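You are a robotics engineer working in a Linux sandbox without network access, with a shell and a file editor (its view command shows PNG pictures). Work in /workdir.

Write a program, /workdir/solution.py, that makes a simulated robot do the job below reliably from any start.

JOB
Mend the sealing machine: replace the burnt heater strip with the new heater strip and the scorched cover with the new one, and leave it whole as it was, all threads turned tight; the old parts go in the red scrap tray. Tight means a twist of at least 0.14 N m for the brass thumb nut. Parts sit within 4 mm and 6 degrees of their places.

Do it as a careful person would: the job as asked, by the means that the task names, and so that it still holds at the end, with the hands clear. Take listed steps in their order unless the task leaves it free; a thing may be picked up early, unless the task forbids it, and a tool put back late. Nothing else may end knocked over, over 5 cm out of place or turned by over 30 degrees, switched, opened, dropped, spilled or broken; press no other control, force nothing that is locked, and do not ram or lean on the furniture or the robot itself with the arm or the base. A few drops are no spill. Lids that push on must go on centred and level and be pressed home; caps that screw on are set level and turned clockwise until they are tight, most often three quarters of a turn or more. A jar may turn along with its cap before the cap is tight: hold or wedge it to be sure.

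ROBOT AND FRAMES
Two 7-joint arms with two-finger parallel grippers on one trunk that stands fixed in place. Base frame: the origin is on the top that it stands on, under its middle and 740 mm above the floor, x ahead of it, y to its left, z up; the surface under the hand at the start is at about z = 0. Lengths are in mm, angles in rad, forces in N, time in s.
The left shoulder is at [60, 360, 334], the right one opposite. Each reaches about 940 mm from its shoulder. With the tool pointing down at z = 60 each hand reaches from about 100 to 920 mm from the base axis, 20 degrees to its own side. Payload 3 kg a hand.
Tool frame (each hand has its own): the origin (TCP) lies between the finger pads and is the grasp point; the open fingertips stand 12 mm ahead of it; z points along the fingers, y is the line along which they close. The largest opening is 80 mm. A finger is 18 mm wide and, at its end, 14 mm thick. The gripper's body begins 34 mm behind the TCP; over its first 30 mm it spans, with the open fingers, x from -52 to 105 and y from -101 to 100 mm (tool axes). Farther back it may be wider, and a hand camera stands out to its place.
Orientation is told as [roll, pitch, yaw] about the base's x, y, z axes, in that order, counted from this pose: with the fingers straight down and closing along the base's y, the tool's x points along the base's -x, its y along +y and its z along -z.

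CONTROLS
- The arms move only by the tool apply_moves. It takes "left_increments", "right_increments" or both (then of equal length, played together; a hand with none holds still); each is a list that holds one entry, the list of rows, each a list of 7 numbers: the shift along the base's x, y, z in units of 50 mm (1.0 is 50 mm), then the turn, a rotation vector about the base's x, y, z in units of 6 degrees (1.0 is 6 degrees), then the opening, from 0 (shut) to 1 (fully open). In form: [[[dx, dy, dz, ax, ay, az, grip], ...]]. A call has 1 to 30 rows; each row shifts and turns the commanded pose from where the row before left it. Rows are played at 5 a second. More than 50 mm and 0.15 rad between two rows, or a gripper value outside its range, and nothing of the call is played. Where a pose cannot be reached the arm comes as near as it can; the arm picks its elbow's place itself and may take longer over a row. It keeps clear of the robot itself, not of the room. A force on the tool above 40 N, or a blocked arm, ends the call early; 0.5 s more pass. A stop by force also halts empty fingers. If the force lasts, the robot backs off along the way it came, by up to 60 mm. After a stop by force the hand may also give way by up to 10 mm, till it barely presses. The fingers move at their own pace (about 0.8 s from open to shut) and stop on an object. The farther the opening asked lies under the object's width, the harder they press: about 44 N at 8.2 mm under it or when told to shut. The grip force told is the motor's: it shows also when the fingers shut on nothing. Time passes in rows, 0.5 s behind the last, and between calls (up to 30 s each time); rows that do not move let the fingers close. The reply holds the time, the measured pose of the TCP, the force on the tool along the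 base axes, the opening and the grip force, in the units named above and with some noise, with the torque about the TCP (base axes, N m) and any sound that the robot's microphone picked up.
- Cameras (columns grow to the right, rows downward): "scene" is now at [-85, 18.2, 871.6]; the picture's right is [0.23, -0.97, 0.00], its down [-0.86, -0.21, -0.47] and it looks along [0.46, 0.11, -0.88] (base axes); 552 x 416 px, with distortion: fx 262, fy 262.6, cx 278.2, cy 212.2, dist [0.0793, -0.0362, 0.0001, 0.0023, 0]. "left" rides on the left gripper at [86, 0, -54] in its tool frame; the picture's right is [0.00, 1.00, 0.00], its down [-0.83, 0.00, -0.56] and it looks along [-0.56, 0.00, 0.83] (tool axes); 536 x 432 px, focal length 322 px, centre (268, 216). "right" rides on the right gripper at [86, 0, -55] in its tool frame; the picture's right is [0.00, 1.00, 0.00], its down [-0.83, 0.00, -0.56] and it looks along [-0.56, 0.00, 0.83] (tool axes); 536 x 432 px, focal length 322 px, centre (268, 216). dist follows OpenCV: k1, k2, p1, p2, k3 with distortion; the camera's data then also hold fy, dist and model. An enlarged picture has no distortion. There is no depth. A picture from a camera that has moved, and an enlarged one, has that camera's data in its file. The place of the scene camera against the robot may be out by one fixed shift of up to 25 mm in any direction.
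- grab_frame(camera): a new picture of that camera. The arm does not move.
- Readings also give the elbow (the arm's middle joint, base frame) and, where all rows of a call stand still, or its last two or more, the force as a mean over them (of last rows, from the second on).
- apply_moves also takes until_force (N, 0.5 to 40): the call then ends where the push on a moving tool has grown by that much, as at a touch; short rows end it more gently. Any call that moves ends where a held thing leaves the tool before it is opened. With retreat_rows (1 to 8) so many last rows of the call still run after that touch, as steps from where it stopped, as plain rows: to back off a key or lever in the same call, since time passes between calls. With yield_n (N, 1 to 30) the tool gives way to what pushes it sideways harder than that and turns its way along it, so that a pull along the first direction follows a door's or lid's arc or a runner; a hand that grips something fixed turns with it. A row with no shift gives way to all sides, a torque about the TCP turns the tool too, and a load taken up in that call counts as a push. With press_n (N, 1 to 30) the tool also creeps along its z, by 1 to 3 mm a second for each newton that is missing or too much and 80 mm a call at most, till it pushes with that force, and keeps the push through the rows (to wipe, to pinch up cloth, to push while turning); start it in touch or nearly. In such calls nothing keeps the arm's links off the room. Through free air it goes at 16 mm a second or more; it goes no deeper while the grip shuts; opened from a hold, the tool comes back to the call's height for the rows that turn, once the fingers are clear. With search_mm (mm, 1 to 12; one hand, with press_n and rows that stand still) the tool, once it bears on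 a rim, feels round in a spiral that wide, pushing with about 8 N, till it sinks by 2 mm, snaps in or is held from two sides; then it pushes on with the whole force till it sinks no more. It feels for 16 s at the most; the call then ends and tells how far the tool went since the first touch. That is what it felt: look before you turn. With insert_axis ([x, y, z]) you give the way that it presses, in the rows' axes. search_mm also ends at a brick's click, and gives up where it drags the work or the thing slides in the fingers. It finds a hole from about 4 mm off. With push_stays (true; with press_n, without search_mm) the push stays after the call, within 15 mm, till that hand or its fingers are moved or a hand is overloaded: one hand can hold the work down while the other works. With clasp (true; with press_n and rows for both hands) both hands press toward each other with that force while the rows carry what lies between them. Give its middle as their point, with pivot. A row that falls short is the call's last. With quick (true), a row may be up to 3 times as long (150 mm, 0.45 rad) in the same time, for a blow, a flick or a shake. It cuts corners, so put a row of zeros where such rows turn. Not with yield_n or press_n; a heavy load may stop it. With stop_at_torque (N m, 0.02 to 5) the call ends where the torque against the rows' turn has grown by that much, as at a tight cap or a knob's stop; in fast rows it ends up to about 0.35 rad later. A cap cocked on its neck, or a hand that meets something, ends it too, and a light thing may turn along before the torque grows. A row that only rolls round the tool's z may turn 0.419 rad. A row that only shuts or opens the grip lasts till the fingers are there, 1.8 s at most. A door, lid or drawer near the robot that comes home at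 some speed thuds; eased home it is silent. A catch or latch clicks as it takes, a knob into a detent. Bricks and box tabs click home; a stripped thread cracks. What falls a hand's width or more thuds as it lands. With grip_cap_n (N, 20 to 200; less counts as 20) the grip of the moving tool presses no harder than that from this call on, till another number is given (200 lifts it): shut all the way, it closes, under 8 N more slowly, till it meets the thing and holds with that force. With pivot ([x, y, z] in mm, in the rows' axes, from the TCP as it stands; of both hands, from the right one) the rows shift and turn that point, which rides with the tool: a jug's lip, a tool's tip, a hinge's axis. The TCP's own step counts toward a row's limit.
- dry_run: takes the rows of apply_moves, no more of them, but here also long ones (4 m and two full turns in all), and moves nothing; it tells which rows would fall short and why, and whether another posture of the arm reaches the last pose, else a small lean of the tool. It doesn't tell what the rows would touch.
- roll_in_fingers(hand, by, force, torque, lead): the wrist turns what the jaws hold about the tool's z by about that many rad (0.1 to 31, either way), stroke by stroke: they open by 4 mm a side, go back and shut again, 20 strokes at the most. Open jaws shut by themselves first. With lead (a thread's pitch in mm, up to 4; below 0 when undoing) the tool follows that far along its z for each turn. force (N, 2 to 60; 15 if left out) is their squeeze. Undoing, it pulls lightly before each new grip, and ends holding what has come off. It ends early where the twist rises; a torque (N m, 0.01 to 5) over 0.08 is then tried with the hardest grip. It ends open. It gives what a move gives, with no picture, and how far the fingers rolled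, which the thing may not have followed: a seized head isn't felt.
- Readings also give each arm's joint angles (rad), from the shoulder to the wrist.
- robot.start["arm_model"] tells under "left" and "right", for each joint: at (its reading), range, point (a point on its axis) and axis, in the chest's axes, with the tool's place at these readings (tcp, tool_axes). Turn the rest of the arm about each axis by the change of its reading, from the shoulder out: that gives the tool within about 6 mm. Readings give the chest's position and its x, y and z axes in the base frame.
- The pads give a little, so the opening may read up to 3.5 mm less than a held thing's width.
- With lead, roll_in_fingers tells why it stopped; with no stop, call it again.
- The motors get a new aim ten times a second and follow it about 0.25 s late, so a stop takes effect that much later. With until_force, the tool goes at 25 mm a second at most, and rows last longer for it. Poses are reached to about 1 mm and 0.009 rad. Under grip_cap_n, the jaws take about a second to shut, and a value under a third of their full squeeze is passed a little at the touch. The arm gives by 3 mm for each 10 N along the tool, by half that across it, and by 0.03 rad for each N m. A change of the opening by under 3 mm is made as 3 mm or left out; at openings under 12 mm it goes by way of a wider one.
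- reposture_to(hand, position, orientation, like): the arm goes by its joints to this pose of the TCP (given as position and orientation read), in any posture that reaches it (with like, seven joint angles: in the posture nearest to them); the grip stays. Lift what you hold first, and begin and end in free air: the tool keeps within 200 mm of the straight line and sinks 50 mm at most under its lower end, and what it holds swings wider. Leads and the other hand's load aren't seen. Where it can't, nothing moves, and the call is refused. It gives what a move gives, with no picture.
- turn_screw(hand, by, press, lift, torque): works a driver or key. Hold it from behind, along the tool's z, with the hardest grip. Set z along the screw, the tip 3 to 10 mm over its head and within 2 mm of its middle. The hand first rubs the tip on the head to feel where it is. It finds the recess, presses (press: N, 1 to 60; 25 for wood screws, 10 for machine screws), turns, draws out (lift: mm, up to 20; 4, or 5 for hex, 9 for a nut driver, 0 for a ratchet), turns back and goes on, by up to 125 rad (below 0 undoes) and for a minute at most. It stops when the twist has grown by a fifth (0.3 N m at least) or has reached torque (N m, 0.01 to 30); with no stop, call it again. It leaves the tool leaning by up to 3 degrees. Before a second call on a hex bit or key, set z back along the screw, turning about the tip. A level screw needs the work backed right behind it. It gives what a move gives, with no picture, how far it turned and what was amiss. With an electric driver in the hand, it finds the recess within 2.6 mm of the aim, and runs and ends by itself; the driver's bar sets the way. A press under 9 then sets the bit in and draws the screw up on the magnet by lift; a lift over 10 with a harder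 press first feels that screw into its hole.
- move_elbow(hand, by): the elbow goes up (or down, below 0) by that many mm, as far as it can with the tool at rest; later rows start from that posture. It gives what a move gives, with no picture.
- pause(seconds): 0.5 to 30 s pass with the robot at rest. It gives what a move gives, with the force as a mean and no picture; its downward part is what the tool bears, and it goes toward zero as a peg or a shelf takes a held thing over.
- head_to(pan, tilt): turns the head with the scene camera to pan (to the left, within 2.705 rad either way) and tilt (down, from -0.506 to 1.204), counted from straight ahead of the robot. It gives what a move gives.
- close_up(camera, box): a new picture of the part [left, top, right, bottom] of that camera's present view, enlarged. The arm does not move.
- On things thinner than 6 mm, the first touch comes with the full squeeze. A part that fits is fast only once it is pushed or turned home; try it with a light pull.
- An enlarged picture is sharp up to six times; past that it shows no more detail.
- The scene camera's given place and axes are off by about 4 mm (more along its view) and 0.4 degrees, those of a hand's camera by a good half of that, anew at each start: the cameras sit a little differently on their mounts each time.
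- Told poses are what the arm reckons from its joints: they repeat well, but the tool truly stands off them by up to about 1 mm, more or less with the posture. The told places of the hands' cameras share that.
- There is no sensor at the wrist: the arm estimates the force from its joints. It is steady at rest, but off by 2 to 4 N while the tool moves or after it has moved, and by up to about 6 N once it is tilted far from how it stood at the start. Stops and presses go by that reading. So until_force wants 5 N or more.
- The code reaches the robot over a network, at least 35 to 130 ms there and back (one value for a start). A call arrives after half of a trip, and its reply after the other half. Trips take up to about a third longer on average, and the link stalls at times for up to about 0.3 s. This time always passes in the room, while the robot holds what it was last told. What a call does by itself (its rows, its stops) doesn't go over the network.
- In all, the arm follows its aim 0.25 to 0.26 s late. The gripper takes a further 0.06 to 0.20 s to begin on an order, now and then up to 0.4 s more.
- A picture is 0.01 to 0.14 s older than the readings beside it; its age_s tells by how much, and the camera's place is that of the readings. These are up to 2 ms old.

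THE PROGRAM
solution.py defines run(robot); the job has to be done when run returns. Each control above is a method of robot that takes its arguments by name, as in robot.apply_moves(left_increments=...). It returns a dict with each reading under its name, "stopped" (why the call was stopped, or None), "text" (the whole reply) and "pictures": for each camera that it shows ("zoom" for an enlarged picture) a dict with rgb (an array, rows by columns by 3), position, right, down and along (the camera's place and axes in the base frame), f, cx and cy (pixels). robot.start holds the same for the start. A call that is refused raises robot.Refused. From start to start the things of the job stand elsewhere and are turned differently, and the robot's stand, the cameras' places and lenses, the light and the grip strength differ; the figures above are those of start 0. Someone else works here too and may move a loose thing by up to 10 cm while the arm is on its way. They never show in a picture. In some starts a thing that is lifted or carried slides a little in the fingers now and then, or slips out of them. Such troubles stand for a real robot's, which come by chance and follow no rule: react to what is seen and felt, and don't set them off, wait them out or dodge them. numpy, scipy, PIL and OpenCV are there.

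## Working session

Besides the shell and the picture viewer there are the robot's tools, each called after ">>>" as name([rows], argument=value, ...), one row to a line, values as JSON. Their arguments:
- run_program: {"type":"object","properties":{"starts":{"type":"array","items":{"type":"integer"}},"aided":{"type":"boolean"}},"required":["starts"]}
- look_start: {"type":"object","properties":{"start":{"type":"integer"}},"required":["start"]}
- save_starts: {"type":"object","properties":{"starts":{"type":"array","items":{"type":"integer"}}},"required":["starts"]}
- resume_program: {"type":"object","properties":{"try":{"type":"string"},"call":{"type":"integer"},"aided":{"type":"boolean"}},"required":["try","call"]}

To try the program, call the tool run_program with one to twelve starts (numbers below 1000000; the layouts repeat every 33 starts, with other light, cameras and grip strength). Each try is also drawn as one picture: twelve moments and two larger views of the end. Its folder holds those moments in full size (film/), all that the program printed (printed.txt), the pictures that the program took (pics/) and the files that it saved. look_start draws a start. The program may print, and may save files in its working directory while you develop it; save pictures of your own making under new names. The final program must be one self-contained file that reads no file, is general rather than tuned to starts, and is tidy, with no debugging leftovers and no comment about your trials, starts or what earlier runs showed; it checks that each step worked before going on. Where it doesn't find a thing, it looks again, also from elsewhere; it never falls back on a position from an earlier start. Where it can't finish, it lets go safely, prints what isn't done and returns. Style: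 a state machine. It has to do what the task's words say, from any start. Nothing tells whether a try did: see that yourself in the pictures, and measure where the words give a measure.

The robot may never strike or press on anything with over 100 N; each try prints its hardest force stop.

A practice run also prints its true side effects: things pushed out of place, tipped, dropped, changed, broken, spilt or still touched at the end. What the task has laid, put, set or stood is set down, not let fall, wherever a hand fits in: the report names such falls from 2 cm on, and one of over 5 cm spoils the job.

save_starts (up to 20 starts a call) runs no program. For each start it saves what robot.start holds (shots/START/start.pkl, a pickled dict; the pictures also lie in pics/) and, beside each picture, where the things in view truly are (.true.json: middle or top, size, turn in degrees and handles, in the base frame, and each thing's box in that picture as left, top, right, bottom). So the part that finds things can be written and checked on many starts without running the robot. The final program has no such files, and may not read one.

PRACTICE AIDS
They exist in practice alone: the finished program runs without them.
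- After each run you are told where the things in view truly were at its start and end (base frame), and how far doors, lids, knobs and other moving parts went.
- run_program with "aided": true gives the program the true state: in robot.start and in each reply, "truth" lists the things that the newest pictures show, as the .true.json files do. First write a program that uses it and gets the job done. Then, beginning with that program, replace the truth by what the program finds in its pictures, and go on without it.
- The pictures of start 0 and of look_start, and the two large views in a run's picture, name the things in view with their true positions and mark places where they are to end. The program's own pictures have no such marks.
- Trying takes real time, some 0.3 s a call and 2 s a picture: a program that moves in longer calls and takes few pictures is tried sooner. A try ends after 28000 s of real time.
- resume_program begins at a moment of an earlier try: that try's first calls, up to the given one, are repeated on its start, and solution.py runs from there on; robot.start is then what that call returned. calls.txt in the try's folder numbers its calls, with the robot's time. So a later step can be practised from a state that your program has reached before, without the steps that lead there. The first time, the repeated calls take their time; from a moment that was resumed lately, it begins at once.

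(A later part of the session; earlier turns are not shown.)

```bash
cd /workdir; cat src/h_job.py
```

```text
# ------------------------------------------------------------------------------------------------------------ the job

RUNNING_GRIP, STROKE_OPENING = 15.2, 29.0
TIGHT_TWIST = 0.14
OVERLOOK = {"left": tool_at(330, 460, 320, 0, 30), "right": tool_at(230, 40, 355, 0, 20)}
# Shifts along and across the finger pads, tried in turn where a part does not go onto its seat.
AIMS_OFF = ((0, 0), (0, 0), (1.4, 0), (-1.4, 0), (0, 1.2), (0, -1.2), (2.8, 0), (-2.8, 0))


class Mechanic(Handler):
    """What is done to the sealer's parts."""

    def overlook(self, hand):
        """Take a hand to where it sees its side of the table; its camera is measured the first time."""
        self.use(hand)
        for shift in (0, -50, 50):
            self.go(flat(shift, shift / 2) @ OVERLOOK[hand.side], opening=FULL_OPENING)
            if hand.mount is not None or hand.calibrate():
                return
        raise Setback(f"the {hand.side} camera does not make out the fingers")

    def tray_places(self, part):
        """Places in the scrap tray with room for a part and the fingers: the cover on the left, the strip on the right.

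        Those a little above the floor come last; they are for where the hand would meet the sealer.
        """
        rows = (25, 33, 15, -33) if part is OLD_COVER else (-32, -38, -24, -16, 20, 30, 38)
        play, beside = 143 - part.length / 2, part.hold.opening / 2 + 14
        outline = skin([block(both(part.length / 2), both(beside), (0, 5))])
        places = [self.at[TRAY] @ flat(x * play, y, TRAY_FLOOR + rise, turn)
                  for rise, turn, y, x in itertools.product((0, 9), (0, 180), rows, (0, 0.5, -0.5, 1, -1))]
        return list(itertools.compress(places, gaps(outline, places, self.room.things(TRAY, part)) > 1))

    def look_into_tray(self):
        """See where the scrap tray stands, and what should lie in it."""
        self.use(self.right)
        if not self.look_at(self.at[TRAY] @ flat(-25), 310):
            raise Setback("the right hand does not get over the scrap tray")
        view = self.look()
        for part in [TRAY, *filter(self.room.in_tray, SCRAP)]:
            self.spot(part, view)

    def scrapped(self, part):
        """Whether a part lies in the scrap tray, and leaves room there for the strip if that is still to come."""
        return self.room.in_tray(part) and (self.room.in_tray(OLD_STRIP) or bool(self.tray_places(OLD_STRIP)))

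    def scrap(self, part):
        if self.hand.load:
            self.look_into_tray()
        if not self.scrapped(part):
            self.take(part)
            self.put(self.tray_places(part))
            self.at[part] = level(self.at[part], TRAY_FLOOR)
        self.look_into_tray()
        if not self.scrapped(part):
            raise Setback(f"the {part.name} is not in the tray")

    def fit_on(self, part, above, slack):
        """Carry a part to its seat on the sealer, and lower it till it bears there. Tells whether it does."""
        hand, beside = self.hand, flat(*self.at[SEALER][:2, 1] * 25, above + 22)
        for aim_off in AIMS_OFF:
            goal = self.seat_for(hand, part) @ inv(hand.held)
            if not self.can_go(beside @ goal, then=[goal]):
                break
            hand.raise_elbow()
            if self.spot(SEALER) > 8:
                continue
            place = self.seat_for(hand, part) @ flat(*aim_off)
            hand.move(beside @ place @ inv(hand.held))
            if self.lower_onto(place, above) < slack:
                self.let_go(place)
                return True
            hand.move(raised(hand.aim, above + 10), pace=4)
        return False

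    def put_on(self, part, above, slack):
        """Bring a part onto its seat. One that does not go there as it is held is laid down, to be taken anew."""
        if not self.room.seated(part):
            self.take(part)
            if part.lie == UPSIDE_DOWN:
                self.turn_over()
            if part.lie or not self.fit_on(part, above, slack):
                self.lay_down()
            else:
                self.spot(part)
        if not self.room.seated(part):
            raise Setback(f"the {part.name} does not lie on its seat")

    def over_stud(self, nut):
        """Bring the right hand over a nut's stud. Returns the yaws between which it can roll there."""
        self.use(self.right)
        hand, seat = self.right, self.room.seat(nut)
        toward_left_arm = self.left.bearing(seat) + 180
        middle = toward_left_arm if nut is LEFT_NUT else heading(seat) - 20
        low, high = (tool_at(*seat[:2, 3], seat[2, 3] + above, middle) for above in (nut.hold.height, 46))
        self.go(high, then=[low], opening=nut.hold.opening)
        hand.raise_elbow()
        free = [min(hand.reaches([pose @ flat(yaw=-side * yaw) for yaw in range(0, 101, 5)]) for pose in (low, high))
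                for side in SIDES]
        ends = [middle + side * (5 * count - 15) for side, count in zip(SIDES, free)]
        if ends[1] - ends[0] < 30:
            raise Setback(f"there is no room to turn the {nut.name}")
        return ends

    def sight_stud(self, nut, ends):
        """Look at a nut's end of the sealer from two sides, to know just where the stud is and the nut, if it is on."""
        hand, views, close_ups = self.right, [], []
        middle, half = np.mean(ends), min(np.ptp(ends) / 2, 40)
        for yaw in (middle - half, middle + half):
            hand.move(tool_at(*hand.aim[:3, 3], yaw))
            views.append(self.look())
            if not hand.load:
                u, v = views[-1].pixels(moved(self.room.seat(nut), (0, 0, 9)))
                close_ups.append(self.look([int(u - 80), int(v - 64), int(u + 80), int(v + 65)]))
        sealer = self.match(views, SEALER, self.at[SEALER])
        if sealer.support < 0.5:
            raise Lost(SEALER, self.at[SEALER], "is not seen where it was left")
        self.room.note(SEALER, sealer.pose)
        if close_ups:
            seen = max((fit(close_ups, nut.solids, raised(self.room.seat(nut), rise), (1, 1, 0, 0, 0, 0),
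                            loose=(0, 0, 0.7, 0, 0, 0)) for rise in np.linspace(0, THREAD_LENGTH, 5)),
                       key=lambda seen: seen.support)
            if seen.support < 0.4:
                raise Lost(nut, self.at[nut], "is not seen on its stud")
            self.at[nut] = seen.pose

    def get_round(self, nut):
        """Bring the open fingers round a nut on its stud. Returns the degrees that they can roll there."""
        hand = self.right
        ends = self.over_stud(nut)
        self.sight_stud(nut, ends)
        grasp = tool_at(*moved(self.at[nut], (0, 0, nut.hold.height)), np.mean(ends))
        hand.settle(raised(grasp, 22), [(0, 0, 0)], 0.3)
        hand.creep(raised(hand.aim, -22), 0)
        if hand.pose[2, 3] - grasp[2, 3] > 2.5:
            raise Setback(f"the fingers do not get round the {nut.name}")
        return np.ptp(ends)

    def gap_under(self, nut):
        return self.at[nut][2, 3] - self.room.seat(nut)[2, 3]

    def spin(self, nut, turns, sweep_, grip=RUNNING_GRIP):
        """Turn a nut on (or off, below 0) in strokes of sweep_ degrees about the hand's present yaw."""
        hand = self.right
        strokes = int(np.ceil(360 * abs(turns) / sweep_))
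        stroke = 360 * turns / strokes
        hand.play(hand.rolled(-stroke / 2, STROKE_OPENING))
        for _ in range(strokes):
            start, forth, gap = hand.aim, hand.rolled(stroke, grip), self.gap_under(nut)
            rise = np.clip(gap - THREAD_PITCH * stroke / 360, 0, THREAD_LENGTH) - gap
            back = [pose for pose, _ in reversed(forth)] + [start, raised(start, rise)]
            if hand.play([(start, grip), *forth, forth[-1], *((pose, STROKE_OPENING) for pose in back)]):
                hand.grip(STROKE_OPENING)
                raise Setback(f"the hand was stopped while turning the {nut.name}")
            self.at[nut] = raised(self.at[nut], rise)
        hand.play(hand.rolled(stroke / 2, STROKE_OPENING))

    def unscrew(self, nut):
        hand, sweep_ = self.right, self.get_round(nut)
        for turns in (max((THREAD_LENGTH - self.gap_under(nut)) / THREAD_PITCH + 0.25, 0.5), 1.0, 1.0, 2.0):
            self.spin(nut, -0.5, sweep_, grip=0)
            self.spin(nut, -turns, sweep_)
            start = hand.aim
            if not self.close_on(nut):
                raise Setback(f"the {nut.name} is not between the fingers")
            if not hand.feel(14, 1.0, 8):
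                hand.move(raised(hand.aim, 14))
                return
            hand.grip_nothing(STROKE_OPENING)
            self.at[nut] = start @ hand.held
            hand.move(start)
        raise Setback(f"the {nut.name} does not come off")

    def nut_off(self, nut):
        if self.room.seated(nut):
            self.unscrew(nut)
        if not self.room.parked(nut):
            self.take(nut)
            self.lay_down()

    def start_nut(self, nut):
        """Set the nut in the hand on its stud and run it down. Tells whether it went on.

        A nut that is upside down sinks deeper before it bears, and takes no thread.
        """
        hand = self.right
        for aim_off in AIMS_OFF:
            if nut.lie or tilt(pitched(180) @ hand.held) > 8:
                break
            ends = self.over_stud(nut)
            self.sight_stud(nut, ends)
            place = flat(*moved(self.room.seat(nut), (0, 0, THREAD_LENGTH)), np.mean(ends)) @ flat(*aim_off)
            above = self.lower_onto(place, 13, 0.25)
            if above < -2.2:
                nut.assume(UPSIDE_DOWN)
            elif above < 2.5:
                hand.grip_nothing(STROKE_OPENING)
                self.at[nut] = place
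                hand.move(tool_at(*hand.aim[:2, 3], place[2, 3] + nut.hold.height + 0.5, np.mean(ends)))
                self.spin(nut, THREAD_LENGTH / THREAD_PITCH + 0.25, np.ptp(ends))
                hand.move(raised(hand.aim, 30), pace=10)
                return True
            hand.move(raised(hand.aim, 18), pace=4)
        return False

    def nut_on(self, nut):
        """Bring a nut onto its stud. One that does not go there as it is held is laid down, to be taken anew."""
        if not self.room.seated(nut):
            self.take(nut)
            if not self.start_nut(nut):
                self.lay_down()
                raise Setback(f"the {nut.name} does not go onto its stud")

    def bears_twist(self, sweep_):
        """Turn the nut on in the hardest grip. It is tight once its corners force the fingers apart under twist.

        The stroke ends there, since past a corner the squeeze would turn it back.
        """
        hand, middle = self.right, self.right.aim
        hand.play(hand.rolled(-sweep_ / 2, STROKE_OPENING))
        slack, widths, twist, tight = hand.twist(), [], 0.0, False
        hand.grip(0)
        while not tight and len(widths) < sweep_ // 4:
            hand.play(hand.rolled(4, 0) * 2)
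            widths.append(hand.read("width"))
            twist = max(twist, hand.read("torque")[2] - slack)
            tight = twist > TIGHT_TWIST and widths[-1] > min(widths) + 0.5
        hand.grip(STROKE_OPENING)
        hand.move(middle)
        return tight

    def tighten(self, nut):
        """Turn a nut on till it is seen down on the strip and felt tight. Tells whether it got so.

        One that does not is taken off again, and from then on held to be upside down.
        """
        if not self.room.seated(nut):
            return False
        for _ in range(4):
            sweep_, gap = self.get_round(nut), self.gap_under(nut)
            tight = gap < 1.5 and self.bears_twist(min(sweep_, 80))
            if not tight:
                self.spin(nut, max(gap / THREAD_PITCH, 0) + 0.5, sweep_)
            self.right.move(raised(self.right.aim, 30), pace=10)
            if tight:
                return True
        self.unscrew(nut)
        nut.assume(UPSIDE_DOWN)
        return False

    def press_frame(self):
        """Press on the frame's rails, harder and harder. Tells whether it was heard to click home."""
        self.use(self.right)
        hand, rails = self.right, self.room.seat(FRAME) @ tool_at(0, 0, 20)
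        self.go(raised(rails, 25), then=[raised(rails, 2)], opening=29)
        hand.settle(raised(rails, 10), [(0, 0, 0)], 0.6, 3)
        hand.feel(-14)
        hand.heard = ""
        for force in (12, 19, 24, 29):
            if "snap" not in hand.heard:
                hand.follow([hand.aim] * 8, press_n=force)
        hand.release(70)
        return "snap" in hand.heard


class Job(Mechanic):
    """The state machine. Each state is a method that returns the next state's name.

    After a setback the arms regroup, and the state begins anew and skips what is already done. Where a thing has been
    lost, the state retrieve comes first. step is the last of the regular states that was begun.
    """

    def __init__(self, robot):
        super().__init__(robot)
        self.state = self.step = STEPS[0]
        self.loss = None

    def find_sealer(self):
        for hand in (self.right, self.left):
            hand.move(raised(hand.aim, max(350 - hand.aim[2, 3], 0)), opening=FULL_OPENING)
        self.overlook(self.right)
        self.find(WHOLE_SEALER, flat(250, 100, 0, 90))
        self.at[SEALER] = self.at.pop(WHOLE_SEALER)
        for part in AS_FOUND:
            self.at[part] = self.room.seat(part)
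        return "find_leaflet"

    def find_leaflet(self):
        sealer, views = self.at[SEALER], [self.look()]
        self.go(tool_at(*sealer[:2, 3] + (0, 20), 380))
        views.append(self.look())
        seen = max((fit(views, LEAFLET, sealer @ flat(x, y), (22, 14, 0, 0, 0, 9), self.room.things())
                    for x in (-20, 20, 60) for y in range(-370, -210, 25)), key=lambda seen: seen.merit)
        sure = seen.support > 0.7 and seen.spread[:2].max() < 3
        self.room.leaflet = ([LEAFLET_ROOM], seen.pose) if sure else ([BEHIND_SEALER], sealer)
        return "find_tray"

    def find_tray(self):
        beside = flat(*self.at[SEALER][:2, 3] + (30, -290))
        self.look_at(beside, 400)
        self.find(TRAY, beside)
        return "frame_off"

    def frame_off(self):
        if not self.room.parked(FRAME):
            self.take(FRAME, pull=32)
            self.lay_down()
        return "old_cover_out"

    def old_cover_out(self):
        self.scrap(OLD_COVER)
        return "right_nut_off"

    def right_nut_off(self):
        self.nut_off(RIGHT_NUT)
        return "left_nut_off"

    def left_nut_off(self):
        self.nut_off(LEFT_NUT)
        return "old_strip_out"

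    def old_strip_out(self):
        self.scrap(OLD_STRIP)
        return "find_spares"

    def find_spares(self):
        self.overlook(self.left)
        self.find(NEW_STRIP, flat(300, 420, RESTS))
        self.find(NEW_COVER, flat(300, 480, TRAY_FLOOR))
        self.at[SPARES_TRAY] = self.at[NEW_STRIP] @ inv(SPARE_RESTS[NEW_STRIP])
        return "new_strip_on"

    def new_strip_on(self):
        self.put_on(NEW_STRIP, 23, 2.5)
        return "left_nut_on"

    def left_nut_on(self):
        self.nut_on(LEFT_NUT)
        return "left_nut_tight"

    def left_nut_tight(self):
        return "right_nut_on" if self.tighten(LEFT_NUT) else "left_nut_on"

    def right_nut_on(self):
        self.nut_on(RIGHT_NUT)
        return "right_nut_tight"

    def right_nut_tight(self):
        return "new_cover_on" if self.tighten(RIGHT_NUT) else "right_nut_on"

    def new_cover_on(self):
        self.put_on(NEW_COVER, 19, 2.5)
        return "frame_on"

    def frame_on(self):
        self.put_on(FRAME, 20, 3.5)
        return "frame_home"

    def frame_home(self):
        if self.room.seated(FRAME) and (self.press_frame() or not self.lift(FRAME, pull=7)):
            return "inspect"
        return "frame_on"

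    def inspect(self):
        self.look_into_tray()
        for part in SCRAP:
            if not self.room.in_tray(part):
                self.scrap(part)
        self.look_at(self.at[SEALER] @ flat(0, 30, DECK), 260)
        view = self.look()
        for part in (SEALER, FRAME):
            self.spot(part, view)
        return "hands_clear" if self.room.seated(FRAME) else "frame_on"

    def hands_clear(self):
        self.go(ASIDE["right"], opening=FULL_OPENING)
        return "done"

    def retrieve(self):
        hand = self.hand
        hand.move(raised(hand.aim, max(min(50, 200 - hand.aim[2, 3]), 0)), pace=10)
        self.seek(self.loss.part, self.loss.near)
        return "regroup"

    def regroup(self):
        self.go_aside(self.idle, to_rest=True)
        self.go_aside(self.hand)
        return self.step

    def give_up(self):
        """Set down what is held, lift the hand away, and tell what is left to do."""
        hand = self.hand
        try:
            if hand.load:
                hand.creep(raised(hand.aim, -hand.aim[2, 3]), 10)
                self.let_go()
            hand.move(raised(hand.aim, max(200 - hand.aim[2, 3], 0)), pace=15, until_force=15)
        except (Setback, hand.robot.Refused) as trouble:
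            print(f"While letting go: {trouble}.")
        print("Not done:", ", ".join(step.replace("_", " ") for step in STEPS[STEPS.index(self.step):]))

    def work(self):
        visits = Counter()
        while self.state != "done":
            self.step = self.state if self.state in STEPS else self.step
            visits[self.step, self.state] += 1
            if visits[self.step, self.state] > MOST_VISITS:
                return self.give_up()
            try:
                self.state = getattr(self, self.state)()
            except Lost as loss:
                print(f"{self.state}: {loss}.")
                self.state, self.loss = "retrieve", loss
            except (Setback, self.hand.robot.Refused) as trouble:
                print(f"{self.state}: {trouble}.")
                self.state = "regroup" if self.state in STEPS else self.state
        print("The sealer is mended.")


STEPS = ("find_sealer", "find_leaflet", "find_tray", "frame_off", "old_cover_out", "right_nut_off", "left_nut_off",
         "old_strip_out", "find_spares", "new_strip_on", "left_nut_on", "left_nut_tight", "right_nut_on",
         "right_nut_tight", "new_cover_on", "frame_on", "frame_home", "inspect", "hands_clear")
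MOST_VISITS = 10


def run(robot):
    Job(robot).work()
```

```bash
cd /workdir; cat tools/x_drop.py; cat tools/devhook.py; cat tools/lgs.sh; cat tools/sub.py; ls tools; ls; ls runs 2>/dev/null | tail -15
```

```text
_follow = Hand.follow; _G['dropped'] = set(); _G['rng'] = None
_CARRY = 'frame_off old_cover_out right_nut_off left_nut_off old_strip_out new_strip_on left_nut_on right_nut_on new_cover_on frame_on'.split()
def _fo(self, poses, opening=None, **o):
    job = _G['job']
    if _G['rng'] is None:
        _G['rng'] = np.random.default_rng(int(abs(job.right.aim[0, 3]) * 1000 + abs(job.left.aim[1, 3]) * 77) + __SEED__); _G['which'] = __WHICH__(_G['rng']); L('WHICH', _G['which'])
    if self.load and job.state not in _G['dropped'] and not o and len(poses) > 6 and distance(poses[0], poses[-1]) > 40 and job.state in _G['which']:
        _G['dropped'].add(job.state); k = int(_G['rng'].uniform(0.15, 1) * (len(poses) - 2)); g = self.opening
        L('DROP', self.load.name, _ps(poses[k] @ self.held))
        self.play([(p, g) for p in poses[:k]] + [(p, self.read("width") + 10) for p in poses[k:k + 2]]); self.grip(0); self.grip(0)
        return _follow(self, poses[k + 2:], opening, **o)
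    return _follow(self, poses, opening, **o)
Hand.follow = _fo
_ret = Job.retrieve
def _r(self):
    try: r = _ret(self); _G['fails'] = 0; return r
    except Setback:
        _G['fails'] = _G.get('fails', 0) + 1
        if _G['fails'] > 1: raise SystemError('gave up seeking')
        raise
Job.retrieve = _r
__SEED__ = 1
__WHICH__ = lambda rng: _CARRY[rng.integers(0, 7):]
_reg = Job.regroup
def _rg(self):
    if _G['t'] > 2600: raise SystemError('time')
    return _reg(self)
Job.regroup = _rg


# ---------------------------------------------------------------- dev only
import json, pickle, time, traceback, os
np.set_printoptions(suppress=True, precision=2, linewidth=250)
_log = open('log.txt', 'w'); _print = print
def L(*a): _print(*a, file=_log); _log.flush()
def print(*a): _print(*a); L('PRINT', *a)
_G = dict(t=0, calls=0, truth=[], pic=0, job=None)
def _ps(P):
    r = Rotation.from_matrix(P[:3, :3]).as_euler('xyz', degrees=True); return '(%.1f %.1f %.1f | %.1f %.1f %.2f)' % (*P[:3, 3], *r)
class _Proxy:
    def __init__(s, r): s.r = r; s.start = r.start; s.Refused = r.Refused
    def __getattr__(s, n):
        def f(**kw):
            _G['calls'] += 1
            try: rep = getattr(s.r, n)(**kw)
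            except s.r.Refused as e: L('  REFUSED', n, e); raise
            _G['t'] = rep.get('time_s', _G['t'])
            if 'truth' in rep and rep.get('pictures'): _G['truth'] = rep['truth']
            if n == 'dry_run':
                if 'every' not in rep['text']: L('  dry', rep['text'][:170].replace('\n', ' '))
            elif n not in ('grab_frame', 'close_up'):
                h = kw.get('hand') or ('left' if 'left_increments' in kw else 'right')
                o = {k: v for k, v in kw.items() if 'increments' not in k and k not in ('hand', 'position', 'orientation', 'like')}
                x = {k[:25]: v for k, v in rep.items() if k in ('heard',) or 'reach' in k}
                R = Rotation.from_euler('xyz', rep[h + '_orientation']).as_euler('ZYX', degrees=True)
                L('  #%d %.1f %s %s n%d' % (_G['calls'], _G['t'], h[0].upper(), n[:5], len(kw.get(h + '_increments', [[]])[0])), rep[h + '_position'], R.round(1), 'F', rep[h + '_contact_force'], 'Tz', rep[h + '_torque'][2], 'w', rep[h + '_width'], 'q', np.array(rep[h + '_joint angles']).round(1)[[0, 2, 6]], o or '', (rep['stopped'] or '')[:90], x or '')
            return rep
        return f
_NAMES = {'whole sealer': 'bar sealer', 'sealer': 'bar sealer', 'scrap tray': 'red scrap tray', 'burnt strip': 'burnt heater strip', 'new strip': 'new heater strip', 'left nut': 'brass thumb nut', 'right nut': 'brass thumb nut'}
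def _terr(part, pose):
    T = [t for t in _G['truth'] if t['name'] == _NAMES.get(part.name, part.name)]
    if not T: return ''
    t = min(T, key=lambda t: np.linalg.norm(np.array(t.get('centre', t.get('top'))[:2]) - pose[:2, 3]))
    if part in (SEALER, WHOLE_SEALER): P = flat(*t['centre'][:2], 0, t['yaw'] + 180) @ flat(0, 25)
    elif part is TRAY: P = flat(*t.get('centre', t.get('top'))[:2], 0, t['yaw'] + 90)
    else: P = flat(*t['centre'][:2], t['foot_top_z'][0], t['yaw'])
    return 'truth err %s %.2f tilt %s' % ((pose - P)[:3, 3].round(1), wrap(heading(pose) - heading(P), 180), t.get('tilt'))
_fit = fit
_ALL = [WHOLE_SEALER, SEALER, TRAY, SPARES_TRAY, FRAME, OLD_COVER, NEW_COVER, OLD_STRIP, NEW_STRIP, *NUTS]
def fit(views, solids, pose, spans=LYING, others=(), loose=None):
    r = _fit(views, solids, pose, spans, others, loose)
    if _G.get('quiet'): return r
    part = next((p for p in _ALL if p.solids is solids), None)
    L('    fit', part.name if part else '-', 'pic', [getattr(v, 'n', -1) for v in views], 'd', _ps(inv(pose) @ r.pose), 's%.2f n%d' % (r.support, 100*r.merit), 'sp', r.spread[:3], _terr(part, r.pose) if part else '')
    with open('fits.pkl', 'ab') as f: pickle.dump(dict(part=part.name if part else None, pics=[getattr(v, 'n', -1) for v in views], screens=[[([s.corners for s in so], p) for so, p in v.screens] for v in views], prior=pose, pose=r.pose, spans=spans, loose=loose, support=r.support, at={p.name: q for p, q in _G['job'].at.items()}), f)
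    return r
_view = Hand.view
def _v(self, box=None):
    v = _view(self, box); _G['pic'] += 1; v.n = _G['pic']
    cv2.imwrite('v%03d.png' % v.n, v.rgb[:, :, ::-1].astype(np.uint8))
    with open('views.pkl', 'ab') as f: pickle.dump(dict(n=v.n, camera=v.camera, f=v.f, cx=v.middle[0] + .5, cy=v.middle[1] + .5, white=v.white, tool=self.pose, width=self.read('width'), load=self.load and self.load.name, held=self.held, truth=_G['truth']), f)
    return v
Hand.view = _v
def _wrap(cls, name):
    g = getattr(cls, name)
    def f(self, *a, **k):
        d = ' '.join(x.name if isinstance(x, Part) else x.side if isinstance(x, Hand) else '' for x in a); t = time.process_time()
        if name in _STATES:
            L('== STATE', name, 'call', _G['calls'], 't', _G['t'])
            pickle.dump(dict(at={p.name: q for p, q in self.at.items()}, leaflet=([x.corners for x in self.room.leaflet[0]], self.room.leaflet[1]), lies={p.name: p.lie for p in _ALL}, step=self.step, working=self.hand.side,
                loss=self.loss and (None, self.loss.part.name, self.loss.near),
                hands={h.side: dict(aim=h.aim, opening=h.opening, mount=h.mount, white=h.white, load=h.load and h.load.name, held=h.held) for h in (self.left, self.right)}, state=name, call=_G['calls']), open('state_%s_%d.pkl' % (name, _G['calls']), 'wb'))
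        if name == 'seek': _G['quiet'] = True
        try: r = g(self, *a, **k)
        finally:
            if name == 'seek': _G['quiet'] = False
        if name == 'seek': L('SOUGHT', a[0].name, 'lie', a[0].lie, _ps(self.at[a[0]]), _terr(a[0], self.at[a[0]]))
        if name not in _STATES: L('  <', name, d, '->', _ps(r) if isinstance(r, np.ndarray) and r.shape == (4, 4) else np.round(r, 2) if isinstance(r, float) or name == 'over_stud' else ('z%d %s' % (max(c[2, 3] for c in r), _ps(r[-1])) if name == 'route' and r else r), '[%.1fs]' % (time.process_time() - t))
        return r
    setattr(cls, name, f)
_STATES = [*STEPS, 'retrieve', 'regroup']
for _n in _STATES: _wrap(Job, _n)
for _c, _ns in ((Looker, 'spot seek'), (Handler, 'hover close_in close_on lower_onto lay_down dislodge turn_over'), (Mechanic, 'over_stud sight_stud bears_twist gap_under_'), (Room, 'route'), (Hand, 'twist')):
    for _n in _ns.split():
        if hasattr(_c, _n): _wrap(_c, _n)
def run(robot):
    robot = _Proxy(robot); job = _G['job'] = Job(robot)
    if __RESUME__:
        S = pickle.loads(__RESUME__); N = {p.name: p for p in _ALL}; job.state, job.step = S['state'], S.get('step') or S.get('interrupted') or S['state']; job.hand = getattr(job, S.get('working') or (S['loss'][0] if S['state'] == 'retrieve' else 'left' if S['state'] == 'new_strip_on' else 'right')); _G['calls'] = S['call']
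        job.at.update({N[p]: q for p, q in S['at'].items()}); job.room.leaflet = [Solid(c) for c in S['leaflet'][0]], S['leaflet'][1]
        for n, k in S.get('lies', {n: 1 for n in S.get('lying', [])}).items(): N[n].assume(k)
        if SPARES_TRAY not in job.at and NEW_COVER in job.at: job.at[SPARES_TRAY] = job.at[NEW_COVER] @ inv(SPARE_RESTS[NEW_COVER])
        if S['loss']: job.loss = Lost(N[S['loss'][1]], S['loss'][2], '')
        for h in (job.left, job.right): vars(h).update(S['hands'][h.side]); h.load = N.get(h.load)
    try: job.work()
    except Exception: print(traceback.format_exc()[-700:])
    L('END t', _G['t'], 'calls', _G['calls'], 'cpu', time.process_time()); _print('t', _G['t'])
_ch = Looker.check_hold
def _c(self, view):
    hand = self.hand; b = hand.held; _ch(self, view); d = inv(b) @ hand.held; a = np.degrees(Rotation.from_matrix(d[:3, :3]).magnitude())
    if np.linalg.norm(d[:3, 3]) > 2 or a > 1.5: L('HOLD', hand.load.name, 'pic', view.n, _ps(d), _terr(hand.load, hand.pose @ hand.held).replace('truth err', 'TE'))
Looker.check_hold = _c
#!/bin/bash
# lgs.sh run from-pattern nlines : compact log
sed -n "/$2/,\$p" /workdir/runs/$1/log.txt | grep -v "^    fit\|< spot\|^  dry" | sed 's/ Tz [-0-9.]*//; s/\[0\.[0-9]s\]//; s/the force on the tool//; s/changed by as much as was asked.*//' | cut -c1-${4:-190} | awk '/route.*-> None/{n++; next} {if(n)print "   (" n " None)"; n=0; print}' | head -$3
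def sub(f,a,b,n=1):
    import glob
    p=glob.glob('/workdir/src/'+f+'*.py')[0]; s=open(p).read(); assert s.count(a)>=1,(f,a); assert n==0 or s.count(a)==n,(s.count(a),a); open(p,'w').write(s.replace(a,b))
an.py
build.py
bundle.py
cal.pkl
cal2.pkl
col.py
devhook.py
drops.py
dv.py
e1.py
e10.py
e11.py
e12.py
e13.py
e14.py
e15.py
e16.py
e2.py
e3.py
e4.py
e5.py
e6.py
e7.py
e8.py
e9.py
edges.py
fing.py
fing2.py
geo1.py
geo2.py
geo3.py
geo4.py
layouts.py
lg.sh
lgs.sh
lib.py
meas.py
mk.sh
model0.py
mont.py
off.py
ortho.py
refit.py
routes.py
sh.py
short.py
show.py
sub.py
t1.py
t_cache.py
t_drag.py
t_hold.py
t_l.py
t_nutpic.py
t_plan.py
t_reach.py
t_sd.py
t_search.py
t_seek.py
t_sf.py
t_show.py
t_sp.py
t_spot.py
t_sv.py
t_unseen.py
t_way.py
tab.py
tr.py
x_drop.py
x_fric.py
x_leaf.py
bak
pics
runs
shots
solution.py
src
start0
tools
034_start109
034_start110
034_start111
035_start0
035_start10
035_start12
035_start15
035_start17
035_start2
035_start21
035_start25
035_start28
035_start31
035_start4
035_start7
```

```bash
cd /workdir; cat tools/build.py
```

```text
#!/usr/bin/env python3
"""build.py [dev [state.pkl] [extra.py]] | final"""
import glob,sys
src='\n\n'.join(open(f).read() for f in sorted(glob.glob('/workdir/src/*.py')))
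if sys.argv[1]=='dev':
    res=[a for a in sys.argv[2:] if a.endswith('.pkl')]; ex=[a for a in sys.argv[2:] if a.endswith('.py')]
    src+='\n__SRC__=%r\n__RESUME__=%r\n'%(open('/workdir/src/h_job.py').read(),open(res[0],'rb').read() if res else None)+open('/workdir/tools/devhook.py').read()+''.join(open(e).read() for e in ex)
compile(src,'s','exec'); open('/workdir/solution.py','w').write(src)
```

```bash
cd /workdir; grep -h "PRINT\|DROP\|SOUGHT\|< hover\|< lay_down" runs/035_start2/log.txt | cut -c1-170 | head -50; echo; grep -h "PRINT\|DROP\|SOUGHT\|< hover\|< lay_down" runs/035_start17/log.txt | cut -c1-170 | tail -36 | head -30
```

```text
  < hover clip frame  -> (-15.0 0.0 13.5 | 180.0 0.0 180.00) [0.2s]
  < lay_down  -> None [1.2s]
  < hover scorched cover  -> (-12.0 0.0 18.5 | 180.0 -22.0 180.00) [0.2s]
  < lay_down  -> None [0.3s]
  < lay_down  -> None [0.5s]
  < hover burnt strip  -> (-27.0 0.0 7.5 | 180.0 -22.0 180.00) [0.2s]
  < hover new strip  -> (-35.0 0.0 7.5 | 180.0 -30.0 180.00) [0.2s]
DROP new strip (256.0 171.5 147.9 | -0.0 -0.0 -71.71)
PRINT new_strip_on: the new strip has left the fingers.
SOUGHT new strip lie 0 (171.4 172.0 0.0 | 0.0 0.0 -72.03) truth err [-0.6  1.   0. ] -0.03 tilt 0
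  < hover new strip  -> None [0.8s]
PRINT new_strip_on: the new strip has been dragged out.
SOUGHT new strip lie 0 (119.9 122.3 0.0 | 0.0 0.0 -53.08) truth err [-2.1 -0.7  0. ] -0.08 tilt 0
  < hover new strip  -> (-35.0 0.0 16.0 | 180.0 -30.0 180.00) [0.4s]
  < hover left nut  -> (0.0 0.0 14.0 | 180.0 0.0 180.00) [0.5s]
DROP left nut (248.0 153.8 92.4 | -0.1 -0.0 74.20)
PRINT left_nut_on: the left nut has left the fingers.
SOUGHT left nut lie 2 (216.9 143.0 0.0 | 0.0 0.0 81.20) truth err [-1.1 -0.   0. ] -87.80 tilt 180
  < hover left nut  -> None [0.1s]
PRINT left_nut_on: the left nut has been dragged out.
SOUGHT left nut lie 2 (145.2 142.3 0.0 | 0.0 0.0 41.00) truth err [-0.8 -0.7  0. ] 87.00 tilt 180
  < hover left nut  -> (0.0 0.0 16.0 | 180.0 -30.0 180.00) [0.2s]
  < lay_down  -> None [1.1s]
PRINT left_nut_on: the left nut does not go onto its stud.
  < hover left nut  -> (0.0 0.0 16.0 | 180.0 -38.0 180.00) [0.1s]
PRINT left_nut_on: the left nut has been tipped over.
SOUGHT left nut lie 1 (545.5 -196.1 0.0 | 0.0 0.0 0.23) truth err [-1.5  0.9  4. ] -87.77 tilt 90
  < hover left nut  -> (0.0 0.0 14.0 | 180.0 -6.0 180.00) [0.1s]
PRINT left_nut_on: the left nut has been tipped over.
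SOUGHT left nut lie 1 (460.1 -181.0 0.0 | 0.0 0.0 0.52) truth err [-0.9  0.   4. ] -89.48 tilt 90
  < hover left nut  -> (0.0 0.0 15.5 | 180.0 -22.0 180.00) [0.1s]
PRINT left_nut_on: the left nut has been tipped over.
SOUGHT left nut lie 1 (459.2 -180.5 0.0 | 0.0 0.0 0.44) truth err [-0.8  0.5  4. ] -89.56 tilt 90
  < hover left nut  -> (0.0 0.0 15.5 | 180.0 -22.0 180.00) [0.1s]
PRINT left_nut_on: the left nut has been tipped over.
SOUGHT left nut lie 1 (459.3 -179.4 0.0 | 0.0 0.0 1.29) truth err [-0.7  0.6  4. ] -88.71 tilt 90
  < hover left nut  -> (0.0 0.0 15.5 | 180.0 -22.0 180.00) [0.2s]
PRINT left_nut_on: the left nut has been tipped over.
SOUGHT left nut lie 1 (459.6 -179.6 0.0 | 0.0 0.0 2.60) truth err [-1.4  0.4  4. ] -86.40 tilt 90
  < hover left nut  -> (0.0 0.0 15.5 | 180.0 -22.0 180.00) [0.1s]
PRINT left_nut_on: the left nut has been tipped over.
SOUGHT left nut lie 1 (459.4 -180.9 0.0 | 0.0 0.0 2.14) truth err [-1.6  0.1  4. ] -87.86 tilt 90
  < hover left nut  -> (0.0 0.0 15.5 | 180.0 -22.0 180.00) [0.1s]
PRINT left_nut_on: the left nut has been tipped over.
SOUGHT left nut lie 1 (459.7 -180.4 0.0 | 0.0 0.0 1.78) truth err [-1.3  0.6  4. ] -88.22 tilt 90
PRINT Not done: left nut on, left nut tight, right nut on, right nut tight, new cover on, frame on, frame home, inspect, hands clear

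PRINT left_nut_on: the left nut has been tipped over.
SOUGHT left nut lie 0 (461.4 -125.8 0.0 | 0.0 0.0 -89.86) truth err [1.4 0.2 0. ] 66.14 tilt 0
  < hover left nut  -> (0.0 0.0 14.0 | 180.0 0.0 180.00) [0.2s]
  < hover right nut  -> (0.0 0.0 14.0 | 180.0 0.0 180.00) [0.3s]
DROP right nut (259.2 14.8 97.9 | -0.0 0.1 62.31)
PRINT right_nut_on: the right nut has left the fingers.
SOUGHT right nut lie 2 (290.1 20.6 52.0 | -0.0 -0.0 68.62) truth err [ 1.1 -0.4  0. ] -53.38 tilt 180
  < hover right nut  -> (0.0 0.0 20.5 | 180.0 -38.0 180.00) [0.2s]
PRINT right_nut_on: the right nut has been tipped over.
SOUGHT right nut lie 1 (457.1 -122.7 0.0 | 0.0 0.0 88.99) truth err [0.1 0.3 4. ] 89.99 tilt 90
  < hover right nut  -> (0.0 0.0 15.0 | 180.0 -14.0 180.00) [0.2s]
  < hover right nut  -> (0.0 0.0 15.0 | 180.0 -14.0 180.00) [0.1s]
PRINT right_nut_on: the right nut is not seen where it was left.
SOUGHT right nut lie 1 (457.0 -123.6 0.0 | 0.0 0.0 89.75) truth err [ 0.  -0.6  4. ] -89.25 tilt 90
  < hover right nut  -> (0.0 0.0 14.0 | 180.0 -6.0 180.00) [0.1s]
PRINT right_nut_on: the right nut has been tipped over.
SOUGHT right nut lie 1 (460.0 -165.1 0.0 | 0.0 0.0 0.99) truth err [-0.  -0.1  4. ] -89.01 tilt 90
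  < hover right nut  -> (0.0 0.0 15.5 | 180.0 -22.0 180.00) [0.1s]
PRINT right_nut_on: the right nut has been tipped over.
SOUGHT right nut lie 1 (458.8 -179.8 0.0 | 0.0 0.0 3.11) truth err [-1.2  0.2  4. ] -86.89 tilt 90
  < hover right nut  -> (0.0 0.0 15.5 | 180.0 -22.0 180.00) [0.1s]
PRINT right_nut_on: the right nut has been tipped over.
SOUGHT right nut lie 1 (460.8 -179.7 0.0 | 0.0 0.0 2.42) truth err [-0.2  0.3  4. ] -87.58 tilt 90
  < hover right nut  -> (0.0 0.0 15.5 | 180.0 -22.0 180.00) [0.1s]
PRINT right_nut_on: the right nut has been tipped over.
SOUGHT right nut lie 1 (461.8 -179.7 0.0 | 0.0 0.0 1.87) truth err [0.8 0.3 4. ] -89.13 tilt 90
  < hover right nut  -> (0.0 0.0 15.5 | 180.0 -22.0 180.00) [0.2s]
PRINT right_nut_on: the right nut has been tipped over.
SOUGHT right nut lie 1 (460.5 -179.7 0.0 | 0.0 0.0 2.82) truth err [0.5 0.3 4. ] -88.18 tilt 90
  < hover right nut  -> (0.0 0.0 15.5 | 180.0 -22.0 180.00) [0.1s]
```

```bash
cd /workdir; for r in runs/034_*; do awk '/^  dry/{n++; s=s " " $3 $4; next} /< route/{ if(n>0 && $0 !~ /None/) print FILENAME, n, s; n=0; s=""} /^  #/{n=0;s=""}' $r/log.txt; done | head -40; grep -h "^  dry" runs/034_start100/log.txt | head -5
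```

```text
(no output)
```

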